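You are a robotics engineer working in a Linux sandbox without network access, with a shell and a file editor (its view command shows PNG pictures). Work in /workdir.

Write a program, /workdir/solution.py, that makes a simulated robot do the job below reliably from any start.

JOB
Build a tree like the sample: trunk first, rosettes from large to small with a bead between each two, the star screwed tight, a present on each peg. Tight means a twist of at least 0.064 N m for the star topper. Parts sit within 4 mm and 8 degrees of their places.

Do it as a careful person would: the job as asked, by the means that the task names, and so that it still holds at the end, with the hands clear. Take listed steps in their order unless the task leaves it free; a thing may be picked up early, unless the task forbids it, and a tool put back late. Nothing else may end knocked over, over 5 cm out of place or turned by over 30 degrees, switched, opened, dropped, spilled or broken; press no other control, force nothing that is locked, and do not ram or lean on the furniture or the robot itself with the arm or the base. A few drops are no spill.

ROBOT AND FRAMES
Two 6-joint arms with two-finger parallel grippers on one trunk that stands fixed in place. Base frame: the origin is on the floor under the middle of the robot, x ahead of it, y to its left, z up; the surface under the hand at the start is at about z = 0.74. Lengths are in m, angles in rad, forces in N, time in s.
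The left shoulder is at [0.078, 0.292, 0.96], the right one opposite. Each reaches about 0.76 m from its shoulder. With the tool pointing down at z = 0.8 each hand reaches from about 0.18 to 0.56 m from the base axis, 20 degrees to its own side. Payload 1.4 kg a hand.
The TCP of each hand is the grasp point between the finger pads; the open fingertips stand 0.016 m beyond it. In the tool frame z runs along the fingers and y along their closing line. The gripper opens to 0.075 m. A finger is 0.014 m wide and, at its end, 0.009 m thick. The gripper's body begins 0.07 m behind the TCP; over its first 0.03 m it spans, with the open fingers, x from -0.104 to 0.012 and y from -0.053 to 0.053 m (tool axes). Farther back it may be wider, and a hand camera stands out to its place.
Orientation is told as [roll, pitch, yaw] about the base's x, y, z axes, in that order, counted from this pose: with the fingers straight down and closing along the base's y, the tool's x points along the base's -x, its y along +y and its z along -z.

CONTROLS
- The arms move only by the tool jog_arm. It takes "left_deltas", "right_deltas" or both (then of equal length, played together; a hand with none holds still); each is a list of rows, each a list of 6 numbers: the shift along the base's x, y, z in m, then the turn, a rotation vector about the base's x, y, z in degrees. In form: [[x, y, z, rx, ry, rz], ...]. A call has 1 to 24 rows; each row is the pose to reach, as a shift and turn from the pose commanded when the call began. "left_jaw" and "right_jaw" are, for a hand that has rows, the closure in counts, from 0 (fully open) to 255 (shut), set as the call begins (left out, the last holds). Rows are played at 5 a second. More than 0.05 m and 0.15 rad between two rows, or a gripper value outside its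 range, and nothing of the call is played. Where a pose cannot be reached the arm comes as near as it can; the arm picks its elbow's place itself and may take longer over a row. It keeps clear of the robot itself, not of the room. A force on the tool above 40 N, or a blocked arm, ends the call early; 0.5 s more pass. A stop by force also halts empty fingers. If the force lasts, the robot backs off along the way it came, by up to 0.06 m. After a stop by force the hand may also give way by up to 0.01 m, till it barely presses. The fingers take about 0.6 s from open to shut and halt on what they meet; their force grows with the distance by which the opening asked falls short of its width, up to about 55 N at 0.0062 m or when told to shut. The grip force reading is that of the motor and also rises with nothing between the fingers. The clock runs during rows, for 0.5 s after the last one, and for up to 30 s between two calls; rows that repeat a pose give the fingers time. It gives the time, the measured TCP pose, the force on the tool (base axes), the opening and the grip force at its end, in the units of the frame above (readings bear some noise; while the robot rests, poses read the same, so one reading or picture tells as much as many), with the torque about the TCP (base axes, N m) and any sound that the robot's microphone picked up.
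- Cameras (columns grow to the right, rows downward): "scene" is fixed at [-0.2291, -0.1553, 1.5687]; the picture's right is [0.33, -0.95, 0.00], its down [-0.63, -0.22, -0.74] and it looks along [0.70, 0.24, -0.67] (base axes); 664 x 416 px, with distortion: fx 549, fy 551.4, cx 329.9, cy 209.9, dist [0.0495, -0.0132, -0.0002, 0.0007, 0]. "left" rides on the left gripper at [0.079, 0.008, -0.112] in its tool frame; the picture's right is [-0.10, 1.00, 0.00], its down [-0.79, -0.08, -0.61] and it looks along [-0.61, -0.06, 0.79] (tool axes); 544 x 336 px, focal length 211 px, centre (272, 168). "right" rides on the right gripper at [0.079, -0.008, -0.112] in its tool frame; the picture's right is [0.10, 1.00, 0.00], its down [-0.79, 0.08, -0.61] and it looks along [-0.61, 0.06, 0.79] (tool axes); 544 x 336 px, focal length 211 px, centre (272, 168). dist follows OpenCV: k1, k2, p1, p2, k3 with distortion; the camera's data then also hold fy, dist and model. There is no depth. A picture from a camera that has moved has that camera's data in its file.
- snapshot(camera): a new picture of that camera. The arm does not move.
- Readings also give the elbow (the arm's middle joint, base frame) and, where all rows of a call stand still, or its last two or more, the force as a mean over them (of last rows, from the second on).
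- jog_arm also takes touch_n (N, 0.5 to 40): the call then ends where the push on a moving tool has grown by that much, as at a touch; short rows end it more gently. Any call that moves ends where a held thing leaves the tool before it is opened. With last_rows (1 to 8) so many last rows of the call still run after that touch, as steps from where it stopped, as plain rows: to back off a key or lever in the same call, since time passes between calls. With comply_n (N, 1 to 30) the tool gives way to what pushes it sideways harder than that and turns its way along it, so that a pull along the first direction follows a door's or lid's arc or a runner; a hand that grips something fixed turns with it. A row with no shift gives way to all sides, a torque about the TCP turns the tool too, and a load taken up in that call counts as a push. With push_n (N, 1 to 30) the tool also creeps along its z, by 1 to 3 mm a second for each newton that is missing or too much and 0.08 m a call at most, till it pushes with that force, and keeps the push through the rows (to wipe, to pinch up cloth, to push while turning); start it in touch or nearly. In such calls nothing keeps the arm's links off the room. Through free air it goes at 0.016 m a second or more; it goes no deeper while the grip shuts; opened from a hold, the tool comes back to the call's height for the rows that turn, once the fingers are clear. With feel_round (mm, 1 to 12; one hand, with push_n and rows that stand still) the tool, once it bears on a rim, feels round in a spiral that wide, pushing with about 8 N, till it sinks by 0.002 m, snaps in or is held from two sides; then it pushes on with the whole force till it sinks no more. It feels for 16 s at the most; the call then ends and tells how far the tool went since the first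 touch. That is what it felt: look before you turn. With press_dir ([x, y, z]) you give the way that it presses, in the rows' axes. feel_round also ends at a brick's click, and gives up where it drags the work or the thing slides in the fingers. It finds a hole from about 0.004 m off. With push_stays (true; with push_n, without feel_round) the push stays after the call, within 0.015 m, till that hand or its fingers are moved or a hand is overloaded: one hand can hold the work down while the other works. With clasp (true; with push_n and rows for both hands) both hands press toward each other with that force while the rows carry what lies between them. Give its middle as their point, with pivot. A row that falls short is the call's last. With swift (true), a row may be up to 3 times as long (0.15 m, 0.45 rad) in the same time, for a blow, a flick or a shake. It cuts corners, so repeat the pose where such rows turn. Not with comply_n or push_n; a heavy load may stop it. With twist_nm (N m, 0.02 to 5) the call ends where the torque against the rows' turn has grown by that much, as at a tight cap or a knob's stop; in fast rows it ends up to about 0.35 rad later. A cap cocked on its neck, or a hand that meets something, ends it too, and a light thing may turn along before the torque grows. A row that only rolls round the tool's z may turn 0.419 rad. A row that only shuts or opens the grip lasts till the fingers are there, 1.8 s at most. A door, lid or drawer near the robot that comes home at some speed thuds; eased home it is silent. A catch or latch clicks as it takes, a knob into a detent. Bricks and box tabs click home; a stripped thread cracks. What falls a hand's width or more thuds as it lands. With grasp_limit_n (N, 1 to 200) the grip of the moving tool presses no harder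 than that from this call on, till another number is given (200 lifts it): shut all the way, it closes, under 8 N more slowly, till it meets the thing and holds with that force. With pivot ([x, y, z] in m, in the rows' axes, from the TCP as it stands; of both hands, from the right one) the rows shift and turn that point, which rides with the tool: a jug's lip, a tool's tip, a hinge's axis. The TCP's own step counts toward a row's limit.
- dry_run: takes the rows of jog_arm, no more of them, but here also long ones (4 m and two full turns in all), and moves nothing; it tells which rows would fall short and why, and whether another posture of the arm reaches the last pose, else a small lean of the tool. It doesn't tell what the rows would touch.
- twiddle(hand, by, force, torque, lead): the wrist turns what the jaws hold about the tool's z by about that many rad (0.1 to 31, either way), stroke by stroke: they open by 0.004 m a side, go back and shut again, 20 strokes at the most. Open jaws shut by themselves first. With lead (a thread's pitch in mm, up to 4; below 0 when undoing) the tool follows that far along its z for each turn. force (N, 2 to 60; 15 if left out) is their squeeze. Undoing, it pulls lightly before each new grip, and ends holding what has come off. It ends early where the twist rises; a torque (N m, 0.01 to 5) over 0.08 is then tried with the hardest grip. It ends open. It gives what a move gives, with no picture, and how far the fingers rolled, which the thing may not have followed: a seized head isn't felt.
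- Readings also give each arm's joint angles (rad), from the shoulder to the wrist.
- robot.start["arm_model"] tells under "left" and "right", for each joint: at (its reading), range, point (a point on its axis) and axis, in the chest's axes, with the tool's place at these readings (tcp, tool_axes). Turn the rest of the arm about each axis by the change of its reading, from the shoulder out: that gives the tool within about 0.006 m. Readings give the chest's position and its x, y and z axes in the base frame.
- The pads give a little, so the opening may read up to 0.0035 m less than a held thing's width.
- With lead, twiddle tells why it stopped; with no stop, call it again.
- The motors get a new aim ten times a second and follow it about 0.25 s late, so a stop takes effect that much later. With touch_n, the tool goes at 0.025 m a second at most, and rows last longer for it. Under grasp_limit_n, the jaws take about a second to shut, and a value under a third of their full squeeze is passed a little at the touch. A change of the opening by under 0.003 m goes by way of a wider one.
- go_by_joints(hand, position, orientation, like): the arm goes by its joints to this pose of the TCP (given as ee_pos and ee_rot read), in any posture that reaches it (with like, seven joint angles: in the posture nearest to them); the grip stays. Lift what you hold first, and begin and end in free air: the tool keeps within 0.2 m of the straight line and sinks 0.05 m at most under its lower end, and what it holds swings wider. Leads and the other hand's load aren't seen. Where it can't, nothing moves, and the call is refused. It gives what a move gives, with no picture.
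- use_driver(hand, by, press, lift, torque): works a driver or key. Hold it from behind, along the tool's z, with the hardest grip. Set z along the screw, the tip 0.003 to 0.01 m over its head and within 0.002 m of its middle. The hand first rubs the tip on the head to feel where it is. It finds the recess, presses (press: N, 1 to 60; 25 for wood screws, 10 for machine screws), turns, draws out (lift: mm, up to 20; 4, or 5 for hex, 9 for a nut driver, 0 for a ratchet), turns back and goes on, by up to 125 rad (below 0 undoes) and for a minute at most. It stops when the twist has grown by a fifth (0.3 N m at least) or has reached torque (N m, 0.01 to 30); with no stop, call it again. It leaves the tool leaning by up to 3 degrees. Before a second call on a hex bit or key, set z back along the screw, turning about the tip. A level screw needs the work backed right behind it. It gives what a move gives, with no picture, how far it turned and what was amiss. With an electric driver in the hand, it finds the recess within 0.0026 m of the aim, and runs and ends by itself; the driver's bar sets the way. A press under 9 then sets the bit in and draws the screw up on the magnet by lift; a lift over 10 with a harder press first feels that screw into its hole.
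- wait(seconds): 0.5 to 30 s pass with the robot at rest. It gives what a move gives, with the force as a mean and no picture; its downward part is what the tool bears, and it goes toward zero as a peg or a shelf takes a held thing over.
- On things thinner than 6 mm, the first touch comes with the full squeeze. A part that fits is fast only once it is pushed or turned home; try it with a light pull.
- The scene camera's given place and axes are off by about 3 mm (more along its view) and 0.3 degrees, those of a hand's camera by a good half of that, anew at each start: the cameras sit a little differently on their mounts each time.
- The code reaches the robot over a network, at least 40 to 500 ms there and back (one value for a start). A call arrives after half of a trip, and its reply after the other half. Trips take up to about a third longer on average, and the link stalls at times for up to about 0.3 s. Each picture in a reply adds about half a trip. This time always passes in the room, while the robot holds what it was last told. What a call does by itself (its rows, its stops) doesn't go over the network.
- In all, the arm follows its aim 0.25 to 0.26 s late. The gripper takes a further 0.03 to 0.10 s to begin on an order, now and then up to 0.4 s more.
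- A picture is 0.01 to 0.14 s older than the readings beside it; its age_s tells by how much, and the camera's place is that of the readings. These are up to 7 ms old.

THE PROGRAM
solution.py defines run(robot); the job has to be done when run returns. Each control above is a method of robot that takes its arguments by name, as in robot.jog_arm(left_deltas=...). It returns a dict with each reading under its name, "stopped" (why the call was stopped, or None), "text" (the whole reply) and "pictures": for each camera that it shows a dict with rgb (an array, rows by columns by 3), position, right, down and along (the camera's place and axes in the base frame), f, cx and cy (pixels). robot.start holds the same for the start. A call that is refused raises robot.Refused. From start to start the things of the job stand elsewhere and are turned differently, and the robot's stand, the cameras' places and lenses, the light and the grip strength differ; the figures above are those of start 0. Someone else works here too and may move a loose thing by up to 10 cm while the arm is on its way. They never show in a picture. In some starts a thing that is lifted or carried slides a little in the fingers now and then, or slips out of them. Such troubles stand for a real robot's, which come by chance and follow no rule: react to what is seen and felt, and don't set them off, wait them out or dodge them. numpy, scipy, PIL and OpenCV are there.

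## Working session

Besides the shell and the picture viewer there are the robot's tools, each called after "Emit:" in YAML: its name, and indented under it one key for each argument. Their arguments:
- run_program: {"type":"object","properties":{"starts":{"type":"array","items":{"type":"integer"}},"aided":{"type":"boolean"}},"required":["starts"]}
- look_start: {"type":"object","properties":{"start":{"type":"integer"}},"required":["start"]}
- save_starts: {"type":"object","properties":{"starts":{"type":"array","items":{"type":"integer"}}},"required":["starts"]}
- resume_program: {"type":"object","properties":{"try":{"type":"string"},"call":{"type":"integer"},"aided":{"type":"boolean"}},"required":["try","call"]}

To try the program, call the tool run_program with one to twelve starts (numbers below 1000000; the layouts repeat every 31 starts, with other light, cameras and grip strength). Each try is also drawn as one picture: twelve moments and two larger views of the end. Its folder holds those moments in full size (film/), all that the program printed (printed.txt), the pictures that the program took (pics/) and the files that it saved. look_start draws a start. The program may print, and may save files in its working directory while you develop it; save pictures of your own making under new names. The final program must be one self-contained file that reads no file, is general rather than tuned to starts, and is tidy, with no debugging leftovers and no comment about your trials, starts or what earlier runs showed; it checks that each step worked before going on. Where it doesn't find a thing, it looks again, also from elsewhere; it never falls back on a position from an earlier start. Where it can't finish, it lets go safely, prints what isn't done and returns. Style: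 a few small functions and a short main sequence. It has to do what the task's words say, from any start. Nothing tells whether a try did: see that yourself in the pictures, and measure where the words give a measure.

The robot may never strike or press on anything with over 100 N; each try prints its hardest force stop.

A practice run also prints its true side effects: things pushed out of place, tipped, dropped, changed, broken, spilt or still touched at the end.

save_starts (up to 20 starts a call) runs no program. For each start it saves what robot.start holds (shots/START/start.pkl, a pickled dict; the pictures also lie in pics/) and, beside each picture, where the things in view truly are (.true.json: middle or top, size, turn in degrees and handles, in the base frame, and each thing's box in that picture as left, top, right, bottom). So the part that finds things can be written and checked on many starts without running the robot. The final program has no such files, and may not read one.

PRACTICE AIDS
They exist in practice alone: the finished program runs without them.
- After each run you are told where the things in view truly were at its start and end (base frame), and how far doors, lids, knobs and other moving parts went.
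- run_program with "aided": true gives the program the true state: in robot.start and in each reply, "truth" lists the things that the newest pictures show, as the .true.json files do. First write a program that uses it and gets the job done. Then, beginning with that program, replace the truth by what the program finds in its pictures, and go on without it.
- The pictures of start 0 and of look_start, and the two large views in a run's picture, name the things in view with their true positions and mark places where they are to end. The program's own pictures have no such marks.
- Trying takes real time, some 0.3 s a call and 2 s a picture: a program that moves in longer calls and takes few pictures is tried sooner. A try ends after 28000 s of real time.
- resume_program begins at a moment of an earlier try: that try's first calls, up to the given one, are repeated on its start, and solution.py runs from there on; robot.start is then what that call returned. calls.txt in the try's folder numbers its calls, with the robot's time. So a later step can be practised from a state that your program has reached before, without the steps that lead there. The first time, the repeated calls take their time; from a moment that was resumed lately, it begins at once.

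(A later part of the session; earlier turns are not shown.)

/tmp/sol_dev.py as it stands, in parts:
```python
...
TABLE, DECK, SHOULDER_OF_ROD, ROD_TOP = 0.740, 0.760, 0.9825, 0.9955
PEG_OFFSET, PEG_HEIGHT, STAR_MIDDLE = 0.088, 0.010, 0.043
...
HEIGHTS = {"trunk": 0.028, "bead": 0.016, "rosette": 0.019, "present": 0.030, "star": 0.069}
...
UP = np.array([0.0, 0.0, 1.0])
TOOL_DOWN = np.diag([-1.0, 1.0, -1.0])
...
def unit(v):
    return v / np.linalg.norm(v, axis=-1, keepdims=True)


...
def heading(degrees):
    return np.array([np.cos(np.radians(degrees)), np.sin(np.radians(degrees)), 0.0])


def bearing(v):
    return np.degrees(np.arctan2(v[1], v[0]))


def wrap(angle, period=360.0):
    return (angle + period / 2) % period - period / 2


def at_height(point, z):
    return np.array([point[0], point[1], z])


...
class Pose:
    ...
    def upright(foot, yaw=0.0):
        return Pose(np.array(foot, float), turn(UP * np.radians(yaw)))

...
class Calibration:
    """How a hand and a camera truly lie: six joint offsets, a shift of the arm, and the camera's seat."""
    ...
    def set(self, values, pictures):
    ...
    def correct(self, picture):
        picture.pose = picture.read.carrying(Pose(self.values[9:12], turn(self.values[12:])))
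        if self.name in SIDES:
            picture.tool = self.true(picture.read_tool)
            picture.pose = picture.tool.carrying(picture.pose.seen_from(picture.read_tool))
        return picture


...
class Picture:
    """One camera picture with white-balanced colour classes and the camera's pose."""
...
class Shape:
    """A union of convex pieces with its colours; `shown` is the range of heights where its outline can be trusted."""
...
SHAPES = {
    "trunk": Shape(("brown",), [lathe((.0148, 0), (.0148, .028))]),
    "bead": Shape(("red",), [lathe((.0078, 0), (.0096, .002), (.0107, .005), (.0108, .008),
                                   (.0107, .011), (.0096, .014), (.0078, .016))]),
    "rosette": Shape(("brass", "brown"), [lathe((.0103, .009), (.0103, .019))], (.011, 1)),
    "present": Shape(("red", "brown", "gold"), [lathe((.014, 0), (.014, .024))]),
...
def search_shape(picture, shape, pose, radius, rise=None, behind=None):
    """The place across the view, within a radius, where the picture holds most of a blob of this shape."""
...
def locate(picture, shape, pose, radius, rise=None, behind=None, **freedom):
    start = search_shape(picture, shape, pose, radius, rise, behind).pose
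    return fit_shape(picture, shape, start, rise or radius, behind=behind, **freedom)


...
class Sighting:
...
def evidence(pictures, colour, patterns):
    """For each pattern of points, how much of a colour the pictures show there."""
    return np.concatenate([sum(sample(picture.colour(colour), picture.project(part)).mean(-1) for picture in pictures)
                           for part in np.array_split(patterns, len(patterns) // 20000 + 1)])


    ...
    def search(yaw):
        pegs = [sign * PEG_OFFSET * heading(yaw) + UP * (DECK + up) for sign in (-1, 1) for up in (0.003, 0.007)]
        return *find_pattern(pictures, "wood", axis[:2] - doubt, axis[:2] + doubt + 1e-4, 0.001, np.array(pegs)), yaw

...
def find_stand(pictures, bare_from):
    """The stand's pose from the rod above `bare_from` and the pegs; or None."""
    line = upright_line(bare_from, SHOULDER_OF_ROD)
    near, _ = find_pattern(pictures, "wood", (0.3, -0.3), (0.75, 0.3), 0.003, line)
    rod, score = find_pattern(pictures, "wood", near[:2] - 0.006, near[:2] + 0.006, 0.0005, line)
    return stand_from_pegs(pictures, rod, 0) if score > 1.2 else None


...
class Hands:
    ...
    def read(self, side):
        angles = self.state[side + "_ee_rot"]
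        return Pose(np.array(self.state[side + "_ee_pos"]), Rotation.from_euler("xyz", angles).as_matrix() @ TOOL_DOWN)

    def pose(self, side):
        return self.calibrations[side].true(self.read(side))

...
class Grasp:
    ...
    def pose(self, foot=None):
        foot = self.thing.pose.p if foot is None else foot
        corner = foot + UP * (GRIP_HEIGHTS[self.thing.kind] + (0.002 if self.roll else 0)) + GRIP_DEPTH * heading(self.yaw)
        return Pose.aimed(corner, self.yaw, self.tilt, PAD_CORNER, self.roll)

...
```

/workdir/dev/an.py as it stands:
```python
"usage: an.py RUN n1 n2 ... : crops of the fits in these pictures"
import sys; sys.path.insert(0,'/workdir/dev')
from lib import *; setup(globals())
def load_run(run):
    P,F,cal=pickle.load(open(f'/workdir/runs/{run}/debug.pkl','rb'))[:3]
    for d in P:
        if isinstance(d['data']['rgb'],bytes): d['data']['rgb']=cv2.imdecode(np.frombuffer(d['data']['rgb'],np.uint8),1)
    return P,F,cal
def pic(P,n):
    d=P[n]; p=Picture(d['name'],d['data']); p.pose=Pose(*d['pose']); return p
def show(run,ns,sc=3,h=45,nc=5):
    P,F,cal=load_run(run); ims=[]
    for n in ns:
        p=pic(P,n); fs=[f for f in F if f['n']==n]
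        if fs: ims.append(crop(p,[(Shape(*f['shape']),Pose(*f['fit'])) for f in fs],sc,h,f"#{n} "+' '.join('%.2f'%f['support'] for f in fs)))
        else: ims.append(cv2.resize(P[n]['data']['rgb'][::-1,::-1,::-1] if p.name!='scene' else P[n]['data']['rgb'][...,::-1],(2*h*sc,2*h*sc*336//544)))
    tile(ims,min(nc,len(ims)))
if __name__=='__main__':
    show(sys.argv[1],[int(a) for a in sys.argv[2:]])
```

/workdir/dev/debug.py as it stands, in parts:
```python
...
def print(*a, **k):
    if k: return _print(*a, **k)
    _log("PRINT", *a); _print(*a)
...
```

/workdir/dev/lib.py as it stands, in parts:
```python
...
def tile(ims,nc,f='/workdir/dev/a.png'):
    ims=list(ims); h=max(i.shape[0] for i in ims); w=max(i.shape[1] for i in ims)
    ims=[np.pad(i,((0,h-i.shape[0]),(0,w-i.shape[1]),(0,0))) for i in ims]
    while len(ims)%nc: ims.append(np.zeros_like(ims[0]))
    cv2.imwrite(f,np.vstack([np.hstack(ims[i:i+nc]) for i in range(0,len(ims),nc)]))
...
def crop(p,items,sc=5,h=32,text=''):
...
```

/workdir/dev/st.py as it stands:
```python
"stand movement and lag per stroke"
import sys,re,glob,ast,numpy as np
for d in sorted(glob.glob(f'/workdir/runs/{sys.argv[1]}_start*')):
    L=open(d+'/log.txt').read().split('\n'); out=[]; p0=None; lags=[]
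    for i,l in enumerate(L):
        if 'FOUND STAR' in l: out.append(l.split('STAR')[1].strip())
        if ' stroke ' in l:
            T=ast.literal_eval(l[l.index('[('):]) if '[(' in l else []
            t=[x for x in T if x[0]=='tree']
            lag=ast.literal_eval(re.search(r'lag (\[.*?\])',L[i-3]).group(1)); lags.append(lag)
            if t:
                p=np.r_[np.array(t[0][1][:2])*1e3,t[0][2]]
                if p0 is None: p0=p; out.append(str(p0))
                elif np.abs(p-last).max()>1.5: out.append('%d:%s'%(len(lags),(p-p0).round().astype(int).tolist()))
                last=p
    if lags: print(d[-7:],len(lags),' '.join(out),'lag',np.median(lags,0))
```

View /workdir/dev/a.png

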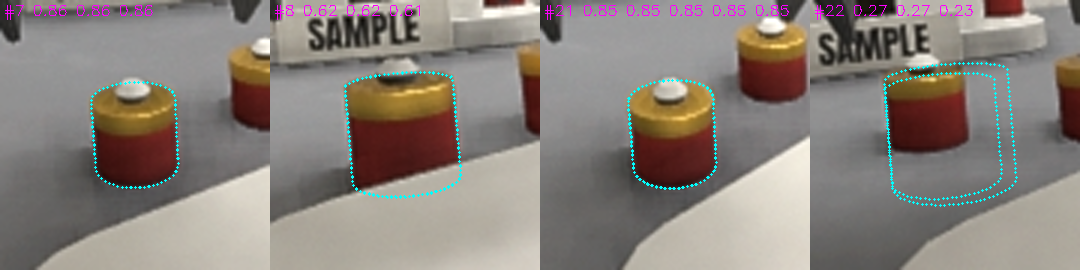

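```bash
cd /workdir; cat > dev/r8.py <<'EOF'
"size-based depth against triangulated depth at the close looks"
import sys,glob; sys.path.insert(0,'/workdir/dev')
from an import *
import collections
R=collections.defaultdict(list)
for d in sorted(glob.glob(f'/workdir/runs/{sys.argv[1]}_start*')):
    run=d.split('/')[-1]; P,F,cal=load_run(run); calls=[(int(l.split('call ')[1]),l.split()[2]) for l in open(d+'/log.txt') if ' TAKE ' in l]
    for c,kind in calls:
        n=max(k for k,p in enumerate(P) if p['call']<=c); fs=[[f for f in F if f['n']==k][-1] for k in (n-1,n)]
        cams=[P[k]['pose'][0] for k in (n-1,n)]; st=fs[1]['start'][0]; vs=[unit(st-c) for c in cams]
        tr=min((t for k in (n-1,n) for t in P[k]['truth']),key=lambda t:np.linalg.norm(np.array(t['centre'][:2])-st[:2])); tp=at_height(tr['centre'],TABLE)
        R[kind].append([np.degrees(np.arccos(vs[0]@vs[1])),*[(f['fit'][0]-st)@v*1e3 for f,v in zip(fs,vs)],(st[2]-TABLE)*1e3,min(f['support'] for f in fs),(st-tp)@vs[1]*1e3,int(run.split('start')[1])])
for k,v in R.items():
    v=np.array(v); print(k,len(v),'angle/d1/d2/z/sup/tri-truth  mean',v.mean(0)[:6].round(2),'sd',v.std(0)[:6].round(2),'sd(d1-d2) %.1f'%(v[:,1]-v[:,2]).std(),'size-truth %.1f +- %.1f'%((v[:,5]+v[:,2]).mean(),(v[:,5]+v[:,2]).std()))
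    for r in v[np.argsort(-np.abs(v[:,2]))][:4]: print('     ',r.round(1))
EOF
OMP_NUM_THREADS=1 python dev/r8.py 029
cat > dev/r9.py <<'EOF'
"score of the pegs over the yaw, first survey"
import sys,glob; sys.path.insert(0,'/workdir/dev')
from an import *
for d in sorted(glob.glob(f'/workdir/runs/{sys.argv[1]}_start*')):
    run=d.split('/')[-1]; P,F,cal=load_run(run); C={n:Calibration(n) for n in cal}
    for n in cal: C[n].set(cal[n],[])
    def pc(k):
        d=P[k]; s=d['state']; n=d['name']
        hand=(Pose(np.array(s[n+'_ee_pos']),Rotation.from_euler('xyz',s[n+'_ee_rot']).as_matrix()@TOOL_DOWN),s[n+'_gripper_width']) if n!='scene' else ()
        return C[n].correct(Picture(n,d['data'],*hand))
    n=[k for k,p in enumerate(P) if p['name']=='scene'][0]; ps=[pc(k) for k in range(n+1)]
    st=find_stand(ps,DECK+.01); tr=[t for t in P[n]['truth'] if t['name']=='tree stand'][0]
    ev=np.array([[evidence(ps,'wood',np.array([[at_height(st.p,DECK+up)+s*PEG_OFFSET*heading(y) for up in (.003,.007)]]))[0] for s in(-1,1)] for y in range(180)])
    off=np.abs(wrap(np.arange(180)-tr['yaw'],180))
    print(run,'yaw %.0f true %.0f'%(bearing(st.R[:,0]),tr['yaw']%180),'mean: true %.2f false %.2f'%(ev.mean(1)[off<4].max(),ev.mean(1)[off>12].max()),'min: true %.2f false %.2f'%(ev.min(1)[off<4].max(),ev.min(1)[off>12].max()),ev[ev.mean(1).argmax()].round(2))
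EOF
OMP_NUM_THREADS=1 python dev/r9.py 029
```

```text
present 36 angle/d1/d2/z/sup/tri-truth  mean [16.75  0.22  0.69 -0.03  0.83  0.35] sd [6.8  5.28 3.56 3.56 0.13 5.62] sd(d1-d2) 3.9 size-truth 1.0 +- 4.6
      [ 3.9 12.6 14.4  2.   0.9 -8.1 76. ]
      [ 22.4  14.5  12.6  12.1   0.5 -16.3 183. ]
      [  3.3   6.1   6.6  -0.2   0.9  -2.7 156. ]
      [ 10.2   2.2   3.5   0.7   0.9   0.4 179. ]
trunk 11 angle/d1/d2/z/sup/tri-truth  mean [21.6   0.29  1.02  1.8   0.91 -0.17] sd [2.37 0.97 1.09 3.83 0.12 1.84] sd(d1-d2) 1.0 size-truth 0.9 +- 2.3
      [18.5  1.2  3.   5.4  0.9  0.8 78. ]
      [ 21.5   1.7   2.4   3.4   1.   -0.1 181. ]
      [23.1 -0.5  1.6 -5.7  1.   1.4 76. ]
      [ 23.2   0.8   1.5   0.8   0.9  -2.3 174. ]
rosette 66 angle/d1/d2/z/sup/tri-truth  mean [22.54 -1.68 -3.02 -1.55  0.85  1.1 ] sd [3.07 2.33 2.27 2.43 0.1  3.14] sd(d1-d2) 2.2 size-truth -1.9 +- 2.6
      [ 10.8  -3.1  -9.3  -4.8   0.8   1.2 156. ]
      [ 12.8  -2.6  -7.7   0.3   0.7   4.7 179. ]
      [ 17.9  -3.   -7.   -2.1   0.8   4.2 174. ]
      [ 23.5  -3.4  -6.8  -3.7   0.9  -1.1 156. ]
bead 55 angle/d1/d2/z/sup/tri-truth  mean [21.98 -0.37  1.69 -0.1   0.96  0.86] sd [4.96 1.52 1.04 1.75 0.05 2.3 ] sd(d1-d2) 1.6 size-truth 2.6 +- 2.3
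      [25.9 -0.8  4.1 -0.5  0.9  1.  76. ]
      [ 16.9   4.3   3.8   2.3   1.   -3.7 174. ]
      [ 23.5   0.8   3.4   0.9   0.9   1.  181. ]
      [  9.9   2.9   3.4  -0.3   1.   -1.  179. ]
star 11 angle/d1/d2/z/sup/tri-truth  mean [21.41  0.23 -0.34 -1.07  0.78  0.01] sd [2.65 1.18 1.32 1.86 0.07 2.27] sd(d1-d2) 2.0 size-truth -0.3 +- 2.4
      [ 20.3   2.9  -2.9  -2.9   0.8   1.9 181. ]
      [ 22.2   0.3   2.1  -1.4   0.8  -0.2 184. ]
      [ 23.4   0.8  -2.   -0.1   0.6   0.4 179. ]
      [20.7 -1.9 -1.6 -0.6  0.8 -1.3 78. ]
029_start156 yaw 80 true 80 mean: true 3.23 false 0.50 min: true 2.80 false 0.00 [3.97 2.49]
029_start160 yaw 95 true 94 mean: true 1.60 false 1.57 min: true 1.41 false 0.00 [1.18 2.03]
029_start164 yaw 90 true 90 mean: true 2.81 false 0.50 min: true 2.76 false 0.00 [2.76 2.86]
029_start173 yaw 87 true 86 mean: true 2.35 false 0.50 min: true 2.04 false 0.00 [2.04 2.65]
029_start174 yaw 78 true 78 mean: true 3.62 false 1.00 min: true 3.58 false 0.00 [3.58 3.65]
029_start177 yaw 89 true 89 mean: true 4.64 false 0.64 min: true 4.21 false 0.00 [5.27 4.01]
029_start179 yaw 101 true 101 mean: true 3.88 false 0.69 min: true 3.52 false 0.00 [3.52 4.24]
029_start181 yaw 86 true 86 mean: true 6.36 false 0.65 min: true 6.23 false 0.00 [6.5  6.23]
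029_start183 yaw 93 true 93 mean: true 3.61 false 0.89 min: true 3.44 false 0.00 [3.44 3.78]
029_start184 yaw 89 true 89 mean: true 5.42 false 0.80 min: true 5.34 false 0.00 [5.51 5.34]
029_start76 yaw 88 true 88 mean: true 1.79 false 0.50 min: true 1.22 false 0.00 [1.19 2.4 ]
029_start78 yaw 95 true 95 mean: true 5.68 false 0.50 min: true 4.71 false 0.00 [6.71 4.66]
```

```bash
cd /workdir; grep -B1 " seat " runs/029_start78/log.txt | grep locate | cut -c1-80 | tr '\n' ';'; echo; for d in runs/029_start*; do python - $d <<'EOF'
import sys,re
L=open(sys.argv[1]+'/log.txt').read().split('\n'); out=[]
for i,l in enumerate(L):
    m=re.search(r'locate #(\d+) (\w+) (\w+) sup (\S+)',l)
    if m and float(m[4])<.55 and not (m[3]=='brass' and ('locate' in L[i-1] and 'locate' in L[i+1] and 'locate' in L[i-2] or 'locate' in L[i+2] and 'locate' in L[i+1])): out.append('#%s%s:%s%s'%(m[1],m[2][0],m[3][:3],m[4][1:]))
print(sys.argv[1][-7:],' '.join(dict.fromkeys(out)))
EOF
done
```

```text
 143.4    locate #25 left brown sup 0.53 [-0.7, -0.4, -2.7]; 184.4    locate #32 left brown sup 0.50 [-0.1, 0.1, -1.0]; 232.9    locate #37 right red sup 1.00 [-0.7, 0.9, 0.3]; 269.9    locate #42 right brown sup 0.69 [-0.1, 0.4, 0.9]; 319.0    locate #49 left red sup 0.59 [-0.4, -0.5, -0.3]; 356.4    locate #56 left brown sup 0.33 [0.5, 1.0, -1.2]; 404.4    locate #61 right red sup 0.96 [-0.3, 0.4, -0.0]; 442.2    locate #68 right brown sup 0.77 [-0.4, 0.0, -1.6]; 487.3    locate #75 left red sup 0.81 [-0.3, -0.1, -0.6]; 531.5    locate #80 right brown sup 0.73 [-1.2, 0.4, -1.8]; 574.5    locate #87 left red sup 0.70 [0.2, 0.3, -0.3]; 622.0    locate #94 left brown sup 0.62 [0.1, 0.5, -0.8];1193.4    locate #119 left gold sup 0.95 [0.0, 0.1, -0.5];1239.5    locate #128 right gold sup 0.83 [0.4,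 -0.2, -0.9];
tart156 #6s:bra.18 #18l:bro.52 #23r:bro.50 #37l:bro.50 #39l:bro.50 #44l:red.44 #46l:red.44 #79l:bro.50 #106r:bra.48 #108r:bra.54
tart160 #6s:bra.24 #15s:bra.17 #20r:bra.16 #22l:gol.27 #22l:gol.23 #29s:bra.16 #40s:bra.20 #51s:bra.16 #62s:bra.20 #71s:bra.18
tart164 #18l:bro.45 #46l:bro.45 #51l:red.48 #63l:red.52 #65l:red.51 #77l:red.50 #79l:red.52 #85l:bro.50 #100l:bra.33 #101l:bra.50 #102l:bra.42
tart173 #6s:bra.17 #19l:bro.52 #23l:red.46 #33l:red.44 #55l:red.52
tart174 #6s:bra.17 #25l:red.46 #27l:red.46
tart177 #6s:bra.18 #34r:red.40 #84r:bra.48
tart179 #6s:bra.24 #12r:bra.11 #14r:bro.00 #21s:bra.34 #27r:bra.17 #41l:bro.52
tart181 #6s:bra.00 #40l:bro.00 #47s:bra.15 #85r:bro.30 #87r:bro.32
tart183 #6s:bra.06 #8r:gol.42 #8r:gol.49 #82r:bro.34 #82r:bro.30 #95r:bra.52
tart184 #51r:bro.00
start76 #6s:bra.18 #10l:bro.46 #31l:bro.40 #47r:bro.50 #95r:bra.53 #96r:bra.53 #97r:bra.53 #100r:bra.47
start78 #6s:bra.26 #7l:bro.00 #13s:bra.19 #19r:bra.13 #22l:bro.26 #23l:bro.53 #25l:bro.53 #32l:bro.50 #45l:red.52 #56l:bro.33 #71l:red.51 #83l:bra.41 #85l:red.53 #85l:bra.52 #103l:bra.42
```

```bash
cd /workdir; cat > /tmp/v.py <<'EOF'
import sys; sys.path.insert(0,'/workdir/dev')
from an import *
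ims=[]
for a in sys.argv[1:]:
    run,ns=a.split(':'); P,F,cal=load_run(run)
    for n in map(int,ns.split(',')):
        p=pic(P,n); fs=[f for f in F if f['n']==n][-2:]
        ims.append(crop(p,[(Shape(*f['shape']),Pose(*f['fit'])) for f in fs],3,42,run[9:]+f"#{n} "+' '.join('%.2f'%f['support'] for f in fs)))
tile(ims,min(5,len(ims)))
EOF
cp /tmp/v.py dev/v.py; OMP_NUM_THREADS=1 python dev/v.py 029_start78:22,25,32,56,83 029_start181:85,87 029_start183:82,8 029_start76:31 029_start177:34 029_start164:100,46,51 029_start156:44; grep -E "#(22) " runs/029_start78/log.txt; grep -B3 -A3 "#85 " runs/029_start181/log.txt | cut -c1-120
```

```text
 125.8    locate #22 left brown sup 0.26 [0.7, 1.0, -0.3]
 628.3       play 411 r at [440.4, -50.7, 1054.8] yt 33 25 lag [-0.4, -0.2, 0.2] w 9.6 F [-1.8, -0.6, -1.2] Tz -0.01 
 630.9       play 412 r at [440.2, -50.3, 1054.9] yt 33 25 lag [-0.6, 0.2, 0.3] w 9.6 F [0.5, -0.4, -0.9] Tz 0.01 
 632.2       play 413 r at [440.2, -50.3, 1038.8] yt 33 24 lag [-0.2, 0.5, -3.9] w 9.6 F [0.2, 1.8, 0.4] Tz 0.0 
 632.2    locate #85 right brass sup 0.80 [-0.2, 0.0, -0.1]
 632.2 grip star True 0.80 [-0.2, 0.0, -0.1]
 632.2    locate #86 left brass sup 0.79 [-3.0, -2.4, 3.4]
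 632.2    locate #85 right brown sup 0.30 [-0.6, 1.3, 0.3]
 632.2    locate #86 left brown sup 0.94 [-1.4, -1.0, 0.2]
 632.2 offset [-1.9, -2.5, 12.1] top-pin [0.8, 2.4, -3.0]
 633.9       play 416 r at [441.2, -48.9, 1036.8] yt 33 24 lag [-0.3, -0.5, -3.1] w 9.6 F [3.4, 2.1, 2.3] Tz 0.03 
```

View /workdir/dev/a.png

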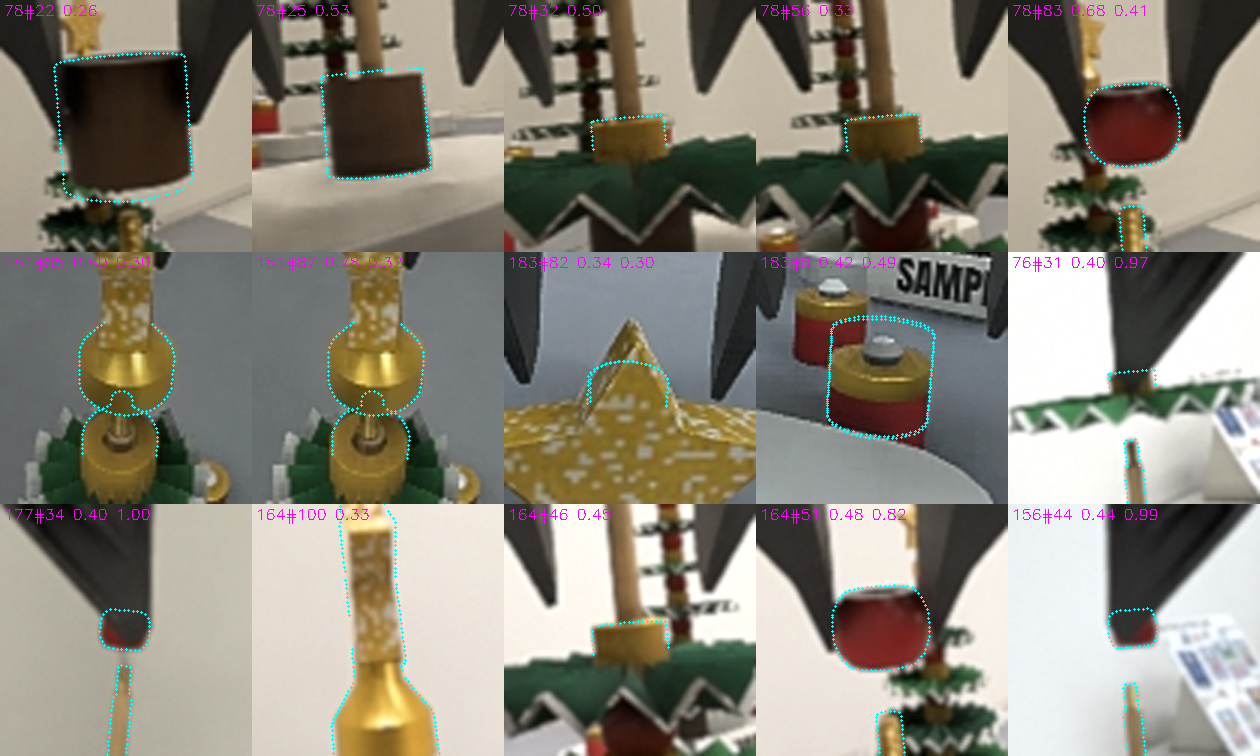

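```bash
cd /workdir; cat > dev/r10.py <<'EOF'
"seat checks: outline support and blob score, for the part and for an absent next part"
import sys,glob,re; sys.path.insert(0,'/workdir/dev')
from an import *
import collections
R=collections.defaultdict(list)
for d in sorted(glob.glob(f'/workdir/runs/{sys.argv[1]}_start*')):
    run=d.split('/')[-1]; P,F,cal=load_run(run); L=open(d+'/log.txt').read().split('\n')
    for i,l in enumerate(L):
        if ' seat ' not in l: continue
        kind=l.split()[2]; n=int(re.search(r'#(\d+)',L[i-1])[1]); f=[f for f in F if f['n']==n][-1]; p=pic(P,n); st=Pose(*f['start'])
        def ev(k,st):
            a=search_shape(p,SHAPES[k],st,.012); b=locate(p,SHAPES[k],st,.012,depth=.005)
            c=locate(p,SHAPES[k],st,.012)
            return a.support,c.support,b.support,np.linalg.norm(a.pose.p-st.p)*1e3,np.linalg.norm(c.pose.p-st.p)*1e3,int(run[9:]),n
        R[kind+'+'].append(ev(kind,st))
        nx={'trunk':'rosette','bead':'rosette','rosette':'bead'}.get(kind)
        if nx: R[nx+'-'].append(ev(nx,Pose.upright(f['fit'][0]+UP*HEIGHTS[kind])))
np.set_printoptions(suppress=True,linewidth=150)
for k,v in sorted(R.items()):
    v=np.array(v); print(k,len(v),'blob/sup/supdepth/dblob/dfit min',v.min(0)[:5].round(2),'med',np.median(v,0)[:5].round(2),'max',v.max(0)[:5].round(2))
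    for r in (v[np.argsort(v[:,0])][:3] if k[-1]=='+' else v[np.argsort(-v[:,0])][:3]): print('     ',r.round(2))
    if k[-1]=='-': print('      accepted now:',((v[:,1]>.3)&(v[:,4]<8)).sum())
EOF
OMP_NUM_THREADS=1 python dev/r10.py 029
```

```text
bead+ 55 blob/sup/supdepth/dblob/dfit min [0.62 0.59 0.63 0.   0.11] med [0.72 0.89 0.88 0.84 1.23] max [0.82 1.   1.   3.75 5.9 ]
      [ 0.62  0.7   0.78  3.01  5.41 76.   41.  ]
      [  0.66   0.72   0.75   1.84   1.58 181.    39.  ]
      [ 0.66  0.59  0.63  0.    0.69 78.   49.  ]
bead- 66 blob/sup/supdepth/dblob/dfit min [-0.  0.  0.  0.  0.] med [0. 0. 0. 0. 0.] max [ 0.06  0.19  0.17  9.53 11.76]
      [  0.06   0.15   0.15   9.53  11.76 174.    45.  ]
      [ 0.05  0.11  0.15  5.53  6.87 78.   56.  ]
      [  0.04   0.19   0.17   7.03   8.66 164.    46.  ]
      accepted now: 0
present+ 22 blob/sup/supdepth/dblob/dfit min [0.76 0.74 0.76 0.   0.1 ] med [0.82 0.9  0.89 0.87 0.84] max [0.88 0.96 0.96 2.75 1.97]
      [  0.76   0.9    0.95   0.88   0.1  156.   124.  ]
      [  0.78   0.77   0.82   1.22   0.84  76.   116.  ]
      [  0.78   0.9    0.81   0.86   0.66 174.   109.  ]
rosette+ 66 blob/sup/supdepth/dblob/dfit min [0.8  0.33 0.48 0.   0.31] med [0.86 0.79 0.79 2.34 1.72] max [0.89 0.87 0.86 5.11 5.36]
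      [  0.8    0.45   0.5    2.91   2.57 164.    46.  ]
      [ 0.81  0.83  0.82  2.43  2.25 76.   34.  ]
      [  0.81   0.86   0.86   1.18   0.96 174.    55.  ]
rosette- 66 blob/sup/supdepth/dblob/dfit min [0.17 0.   0.   0.   0.  ] med [0.22 0.   0.   1.9  2.44] max [ 0.56  0.52  0.52 10.08 13.14]
      [  0.56   0.16   0.16   9.74  13.14 177.    13.  ]
      [ 0.38  0.28  0.28  8.58  7.93 78.   49.  ]
      [ 0.36  0.17  0.21  2.37  3.79 78.   87.  ]
      accepted now: 4
trunk+ 11 blob/sup/supdepth/dblob/dfit min [0.4  0.53 0.67 0.   0.33] med [0.78 0.9  0.94 1.23 2.25] max [0.87 1.   1.   4.33 5.37]
      [  0.4    0.89   0.89   2.43   3.56 177.    13.  ]
      [  0.68   0.89   0.96   1.7    3.02 183.    16.  ]
      [  0.72   0.63   0.67   0.82   0.33 181.    13.  ]
```

```bash
cd /workdir; python dev/st.py 029 | cut -c1-330; grep -B7 " stroke " runs/029_start164/log.txt | tail -34 | cut -c1-200
```

```text
tart156 25 right [3.1, 1.8, -7.7] [539. -90. -99.] right [2.8, 3.2, -9.7] right [2.6, 2.2, -12.3] 24:[-2, 1, -1] 25:[-5, 4, -4] lag [-0.1  0.  -2.3]
tart164 25 left [1.1, 1.7, -2.3] [536.  15. -90.] left [4.5, 1.0, -6.1] left [7.3, 3.1, -8.0] left [7.6, 2.8, -8.8] 24:[4, 4, -6] 25:[6, 5, -9] lag [ 0.2  0.1 -3.4]
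tart173 25 right [-1.4, 0.3, -4.8] [559. -90. -96.] right [-1.2, -0.0, -7.0] right [-2.0, 0.5, -9.1] 24:[-2, 1, 0] 25:[-4, 4, -4] lag [-0.1  0.  -1.8]
tart174 25 right [1.1, 0.8, -4.5] [541. -76.  78.] right [0.7, 0.7, -6.3] right [1.0, 0.2, -8.8] 24:[-1, 2, -1] 25:[-5, 4, -5] lag [-0.1  0.  -2.2]
tart177 25 right [-0.6, -1.2, -4.4] [511. -59. -91.] right [-1.4, -0.7, -6.8] right [-1.0, -1.2, -9.3] 24:[-2, 1, -1] 25:[-3, 4, -4] lag [ 0.   0.  -1.4]
tart179 25 right [-1.0, 0.1, -4.6] [520. -92. -79.] right [-1.3, 0.5, -6.6] right [-0.9, 0.1, -9.2] 24:[-3, 1, -1] 25:[-6, 5, -7] lag [ 0.   0.  -1.1]
tart181 25 right [-1.6, -1.8, -4.8] [439. -51. -94.] right [-1.0, -0.0, -7.6] right [-0.6, -0.8, -9.9] 24:[-4, 3, -1] 25:[-6, 3, -5] lag [-0.1  0.1 -1.7]
tart183 25 right [1.5, -0.9, -4.5] [514. -74. -87.] right [1.4, -0.4, -7.1] right [1.6, -0.9, -9.4] 24:[-2, 1, -1] 25:[-4, 2, -3] lag [ 0.   0.  -2.6]
tart184 25 right [0.5, 1.0, -5.8] [ 520. -118.  -91.] right [0.0, 1.4, -7.7] right [-0.3, 1.6, -10.4] 24:[-3, 2, 0] 25:[-4, 4, -3] lag [ 0.   0.1 -1.5]
start76 26 right [1.9, 2.5, -8.6] [545. -47. -92.] right [2.4, 2.3, -10.6] right [1.7, 2.6, -12.6] 26:[-2, 3, -3] lag [ 0.   0.  -1.4]
start78 25 left [1.0, 0.3, -2.5] [447.  19. -85.] 5:[-2, 0, 0] left [-1.0, -1.6, -5.0] left [-2.3, -1.2, -4.9] left [-4.6, 0.1, -7.0] 24:[-9, -2, -4] 25:[-8, 0, -8] lag [ 0.   0.  -1.7]
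 925.7       play 549 l at [554.2, 22.1, 1025.0] yt 15 70 lag [-1.0, 1.0, -1.3] w 74.9 F [-1.5, 1.1, -1.1] Tz 0.02 
 931.5       play 550 l at [554.3, 21.0, 1021.0] yt 15 70 lag [-0.8, -0.2, -5.3] w 9.7 F [0.0, -0.2, -0.3] Tz 0.01 
 935.3       play 551 l at [545.1, 6.2, 1020.4] yt -75 70 lag [-1.0, -0.4, -5.8] w 9.7 F [2.5, -0.2, 1.4] Tz 0.01 
 936.7       play 552 l at [546.3, 6.6, 1021.4] yt -75 70 lag [0.1, 0.0, -4.9] w 75.1 F [-0.1, 0.5, -1.0] Tz 0.03 
 937.9       play 553 l at [538.0, 32.4, 1049.3] yt -75 70 lag [0.5, -1.2, -7.0] w 75.1 F [2.9, -0.4, 0.0] Tz -0.03 
 937.9 stroke False plate -75 w 10 Tz 0.01 strain [-1.1, -0.4] drift [0.8, 1.9] [('tree', [0.541, 0.018, 0.868], -94.0, 0), ('star', [0.541, 0.018, 1.02], -74.0, 0)]
 941.7       play 554 l at [554.1, 21.2, 1026.5] yt 15 70 lag [-1.1, 0.0, 0.1] w 75.1 F [0.9, -1.5, 0.8] Tz 0.0 
 945.1       play 555 l at [553.3, 21.2, 1022.6] yt 15 70 lag [-1.8, -0.1, -3.7] w 48.1 F [-0.5, 0.2, 0.1] Tz 0.03 
 949.0       play 556 l at [545.8, 7.2, 1021.5] yt -75 70 lag [0.2, 0.9, -4.7] w 48.1 F [-2.8, 2.0, 0.6] Tz 0.04 
 950.2       play 557 l at [545.6, 7.0, 1022.4] yt -75 70 lag [0.0, 0.7, -3.9] w 74.9 F [-1.5, 0.5, 0.1] Tz 0.01 
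 951.4       play 558 l at [538.2, 31.8, 1051.7] yt -74 70 lag [0.6, -1.7, -4.6] w 74.9 F [1.9, -0.4, 0.7] Tz 0.04 
 951.4 stroke False plate 15 w 48 Tz 0.04 strain [0.2, 0.9] drift [0.1, 1.7] [('tree', [0.542, 0.018, 0.868], -94.0, 0), ('star', [0.542, 0.018, 1.019], -163.0, 0)]
 955.3       play 559 l at [553.6, 19.3, 1027.3] yt 15 70 lag [-1.6, -2.0, 1.0] w 74.9 F [1.0, -2.2, 0.5] Tz 0.03 
 956.1       play 560 l at [555.3, 21.7, 1024.5] yt 15 70 lag [0.2, 0.4, -1.8] w 74.9 F [-0.9, 0.3, 0.0] Tz 0.07 
 961.9       play 561 l at [555.8, 22.4, 1022.3] yt 16 70 lag [0.7, 1.0, -3.9] w 10.0 F [0.1, 0.5, -0.2] Tz -0.02 
 967.0       play 562 l at [546.5, 7.0, 1021.5] yt -75 70 lag [0.9, 0.0, -4.8] w 10.0 F [-3.5, 1.9, 0.1] Tz -0.02 
 968.4       play 563 l at [547.1, 7.4, 1021.7] yt -75 70 lag [1.5, 0.5, -4.6] w 74.4 F [0.2, -1.1, 0.5] Tz -0.01 
 969.6       play 564 l at [539.7, 33.2, 1047.2] yt -75 70 lag [2.1, -0.4, -9.0] w 74.4 F [0.1, -0.7, -0.8] Tz 0.0 
 969.6 stroke False plate -75 w 10 Tz -0.02 strain [0.9, 0.0] drift [0.2, 2.3] [('tree', [0.542, 0.018, 0.868], -94.0, 0), ('star', [0.542, 0.018, 1.019], 106.0, 0)]
 973.5       play 565 l at [554.8, 21.1, 1025.2] yt 15 70 lag [-0.4, -0.1, -1.2] w 74.4 F [-3.3, 3.5, -0.5] Tz -0.01 
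 976.9       play 566 l at [555.9, 21.9, 1022.6] yt 15 70 lag [0.8, 0.7, -3.7] w 48.0 F [0.2, -0.3, 0.4] Tz 0.03 
 976.9 CALL 567 jog_arm stopped: stopped in row 15 (left hand): the torque grew by the amount asked; the commanded pose is now the measured one heard: None []
 983.8       play 567 l at [548.0, 7.8, 1021.5] yt -63 70 lag [0.0, 0.0, 0.0] w 48.0 F [-0.3, 1.3, -0.1] Tz -0.02 stopped in row 15 (left hand): the torque grew by the amount asked; the commanded pose
 985.0       play 568 l at [548.2, 7.9, 1021.2] yt -63 70 lag [0.2, 0.1, -0.3] w 75.2 F [0.1, 0.4, -0.7] Tz -0.02 
 986.2       play 569 l at [536.8, 33.4, 1051.9] yt -63 70 lag [2.2, 0.9, -4.3] w 75.2 F [-2.6, 0.6, -0.4] Tz 0.05 
 986.2 stroke True plate 27 w 48 Tz -0.02 strain [0.0, 0.0] drift [0.8, 2.4] [('tree', [0.54, 0.019, 0.868], -96.0, 0), ('star', [0.54, 0.019, 1.019], 28.0, 0)]
 988.2       play 570 l at [549.4, 6.5, 1028.6] yt -63 70 lag [1.2, 0.9, 2.3] w 75.2 F [0.4, 1.0, 0.3] Tz 0.01 
 989.0       play 571 l at [547.6, 6.1, 1025.3] yt -63 70 lag [-0.5, 0.5, -1.0] w 75.2 F [0.7, 0.5, 0.0] Tz -0.02 
 992.4       play 572 l at [548.0, 5.9, 1023.8] yt -63 70 lag [-0.2, 0.2, -2.4] w 47.9 F [-0.8, 0.3, -0.1] Tz -0.02 
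 992.4 CALL 573 jog_arm stopped: stopped in row 3 (left hand): the torque grew by the amount asked; the commanded pose is now the measured one heard: None []
 993.4       play 573 l at [549.7, 7.6, 1024.0] yt -64 70 lag [0.0, 0.0, 0.0] w 47.9 F [1.7, -1.0, 0.3] Tz -0.09 stopped in row 3 (left hand): the torque grew by the amount asked; the commanded pose i
 994.6       play 574 l at [549.4, 7.8, 1023.4] yt -64 70 lag [-0.3, 0.2, -0.6] w 75.0 F [0.5, -0.2, 0.3] Tz 0.02 
 995.8       play 575 l at [537.3, 33.2, 1052.5] yt -64 70 lag [2.5, 0.7, -3.7] w 75.0 F [-0.7, -0.1, -0.8] Tz 0.01 
 995.8 stroke True plate 26 w 48 Tz -0.09 strain [0.0, 0.0] drift [0.8, 2.4] [('tree', [0.542, 0.02, 0.868], -99.0, 0), ('star', [0.542, 0.02, 1.019], 27.0, 0)]
```

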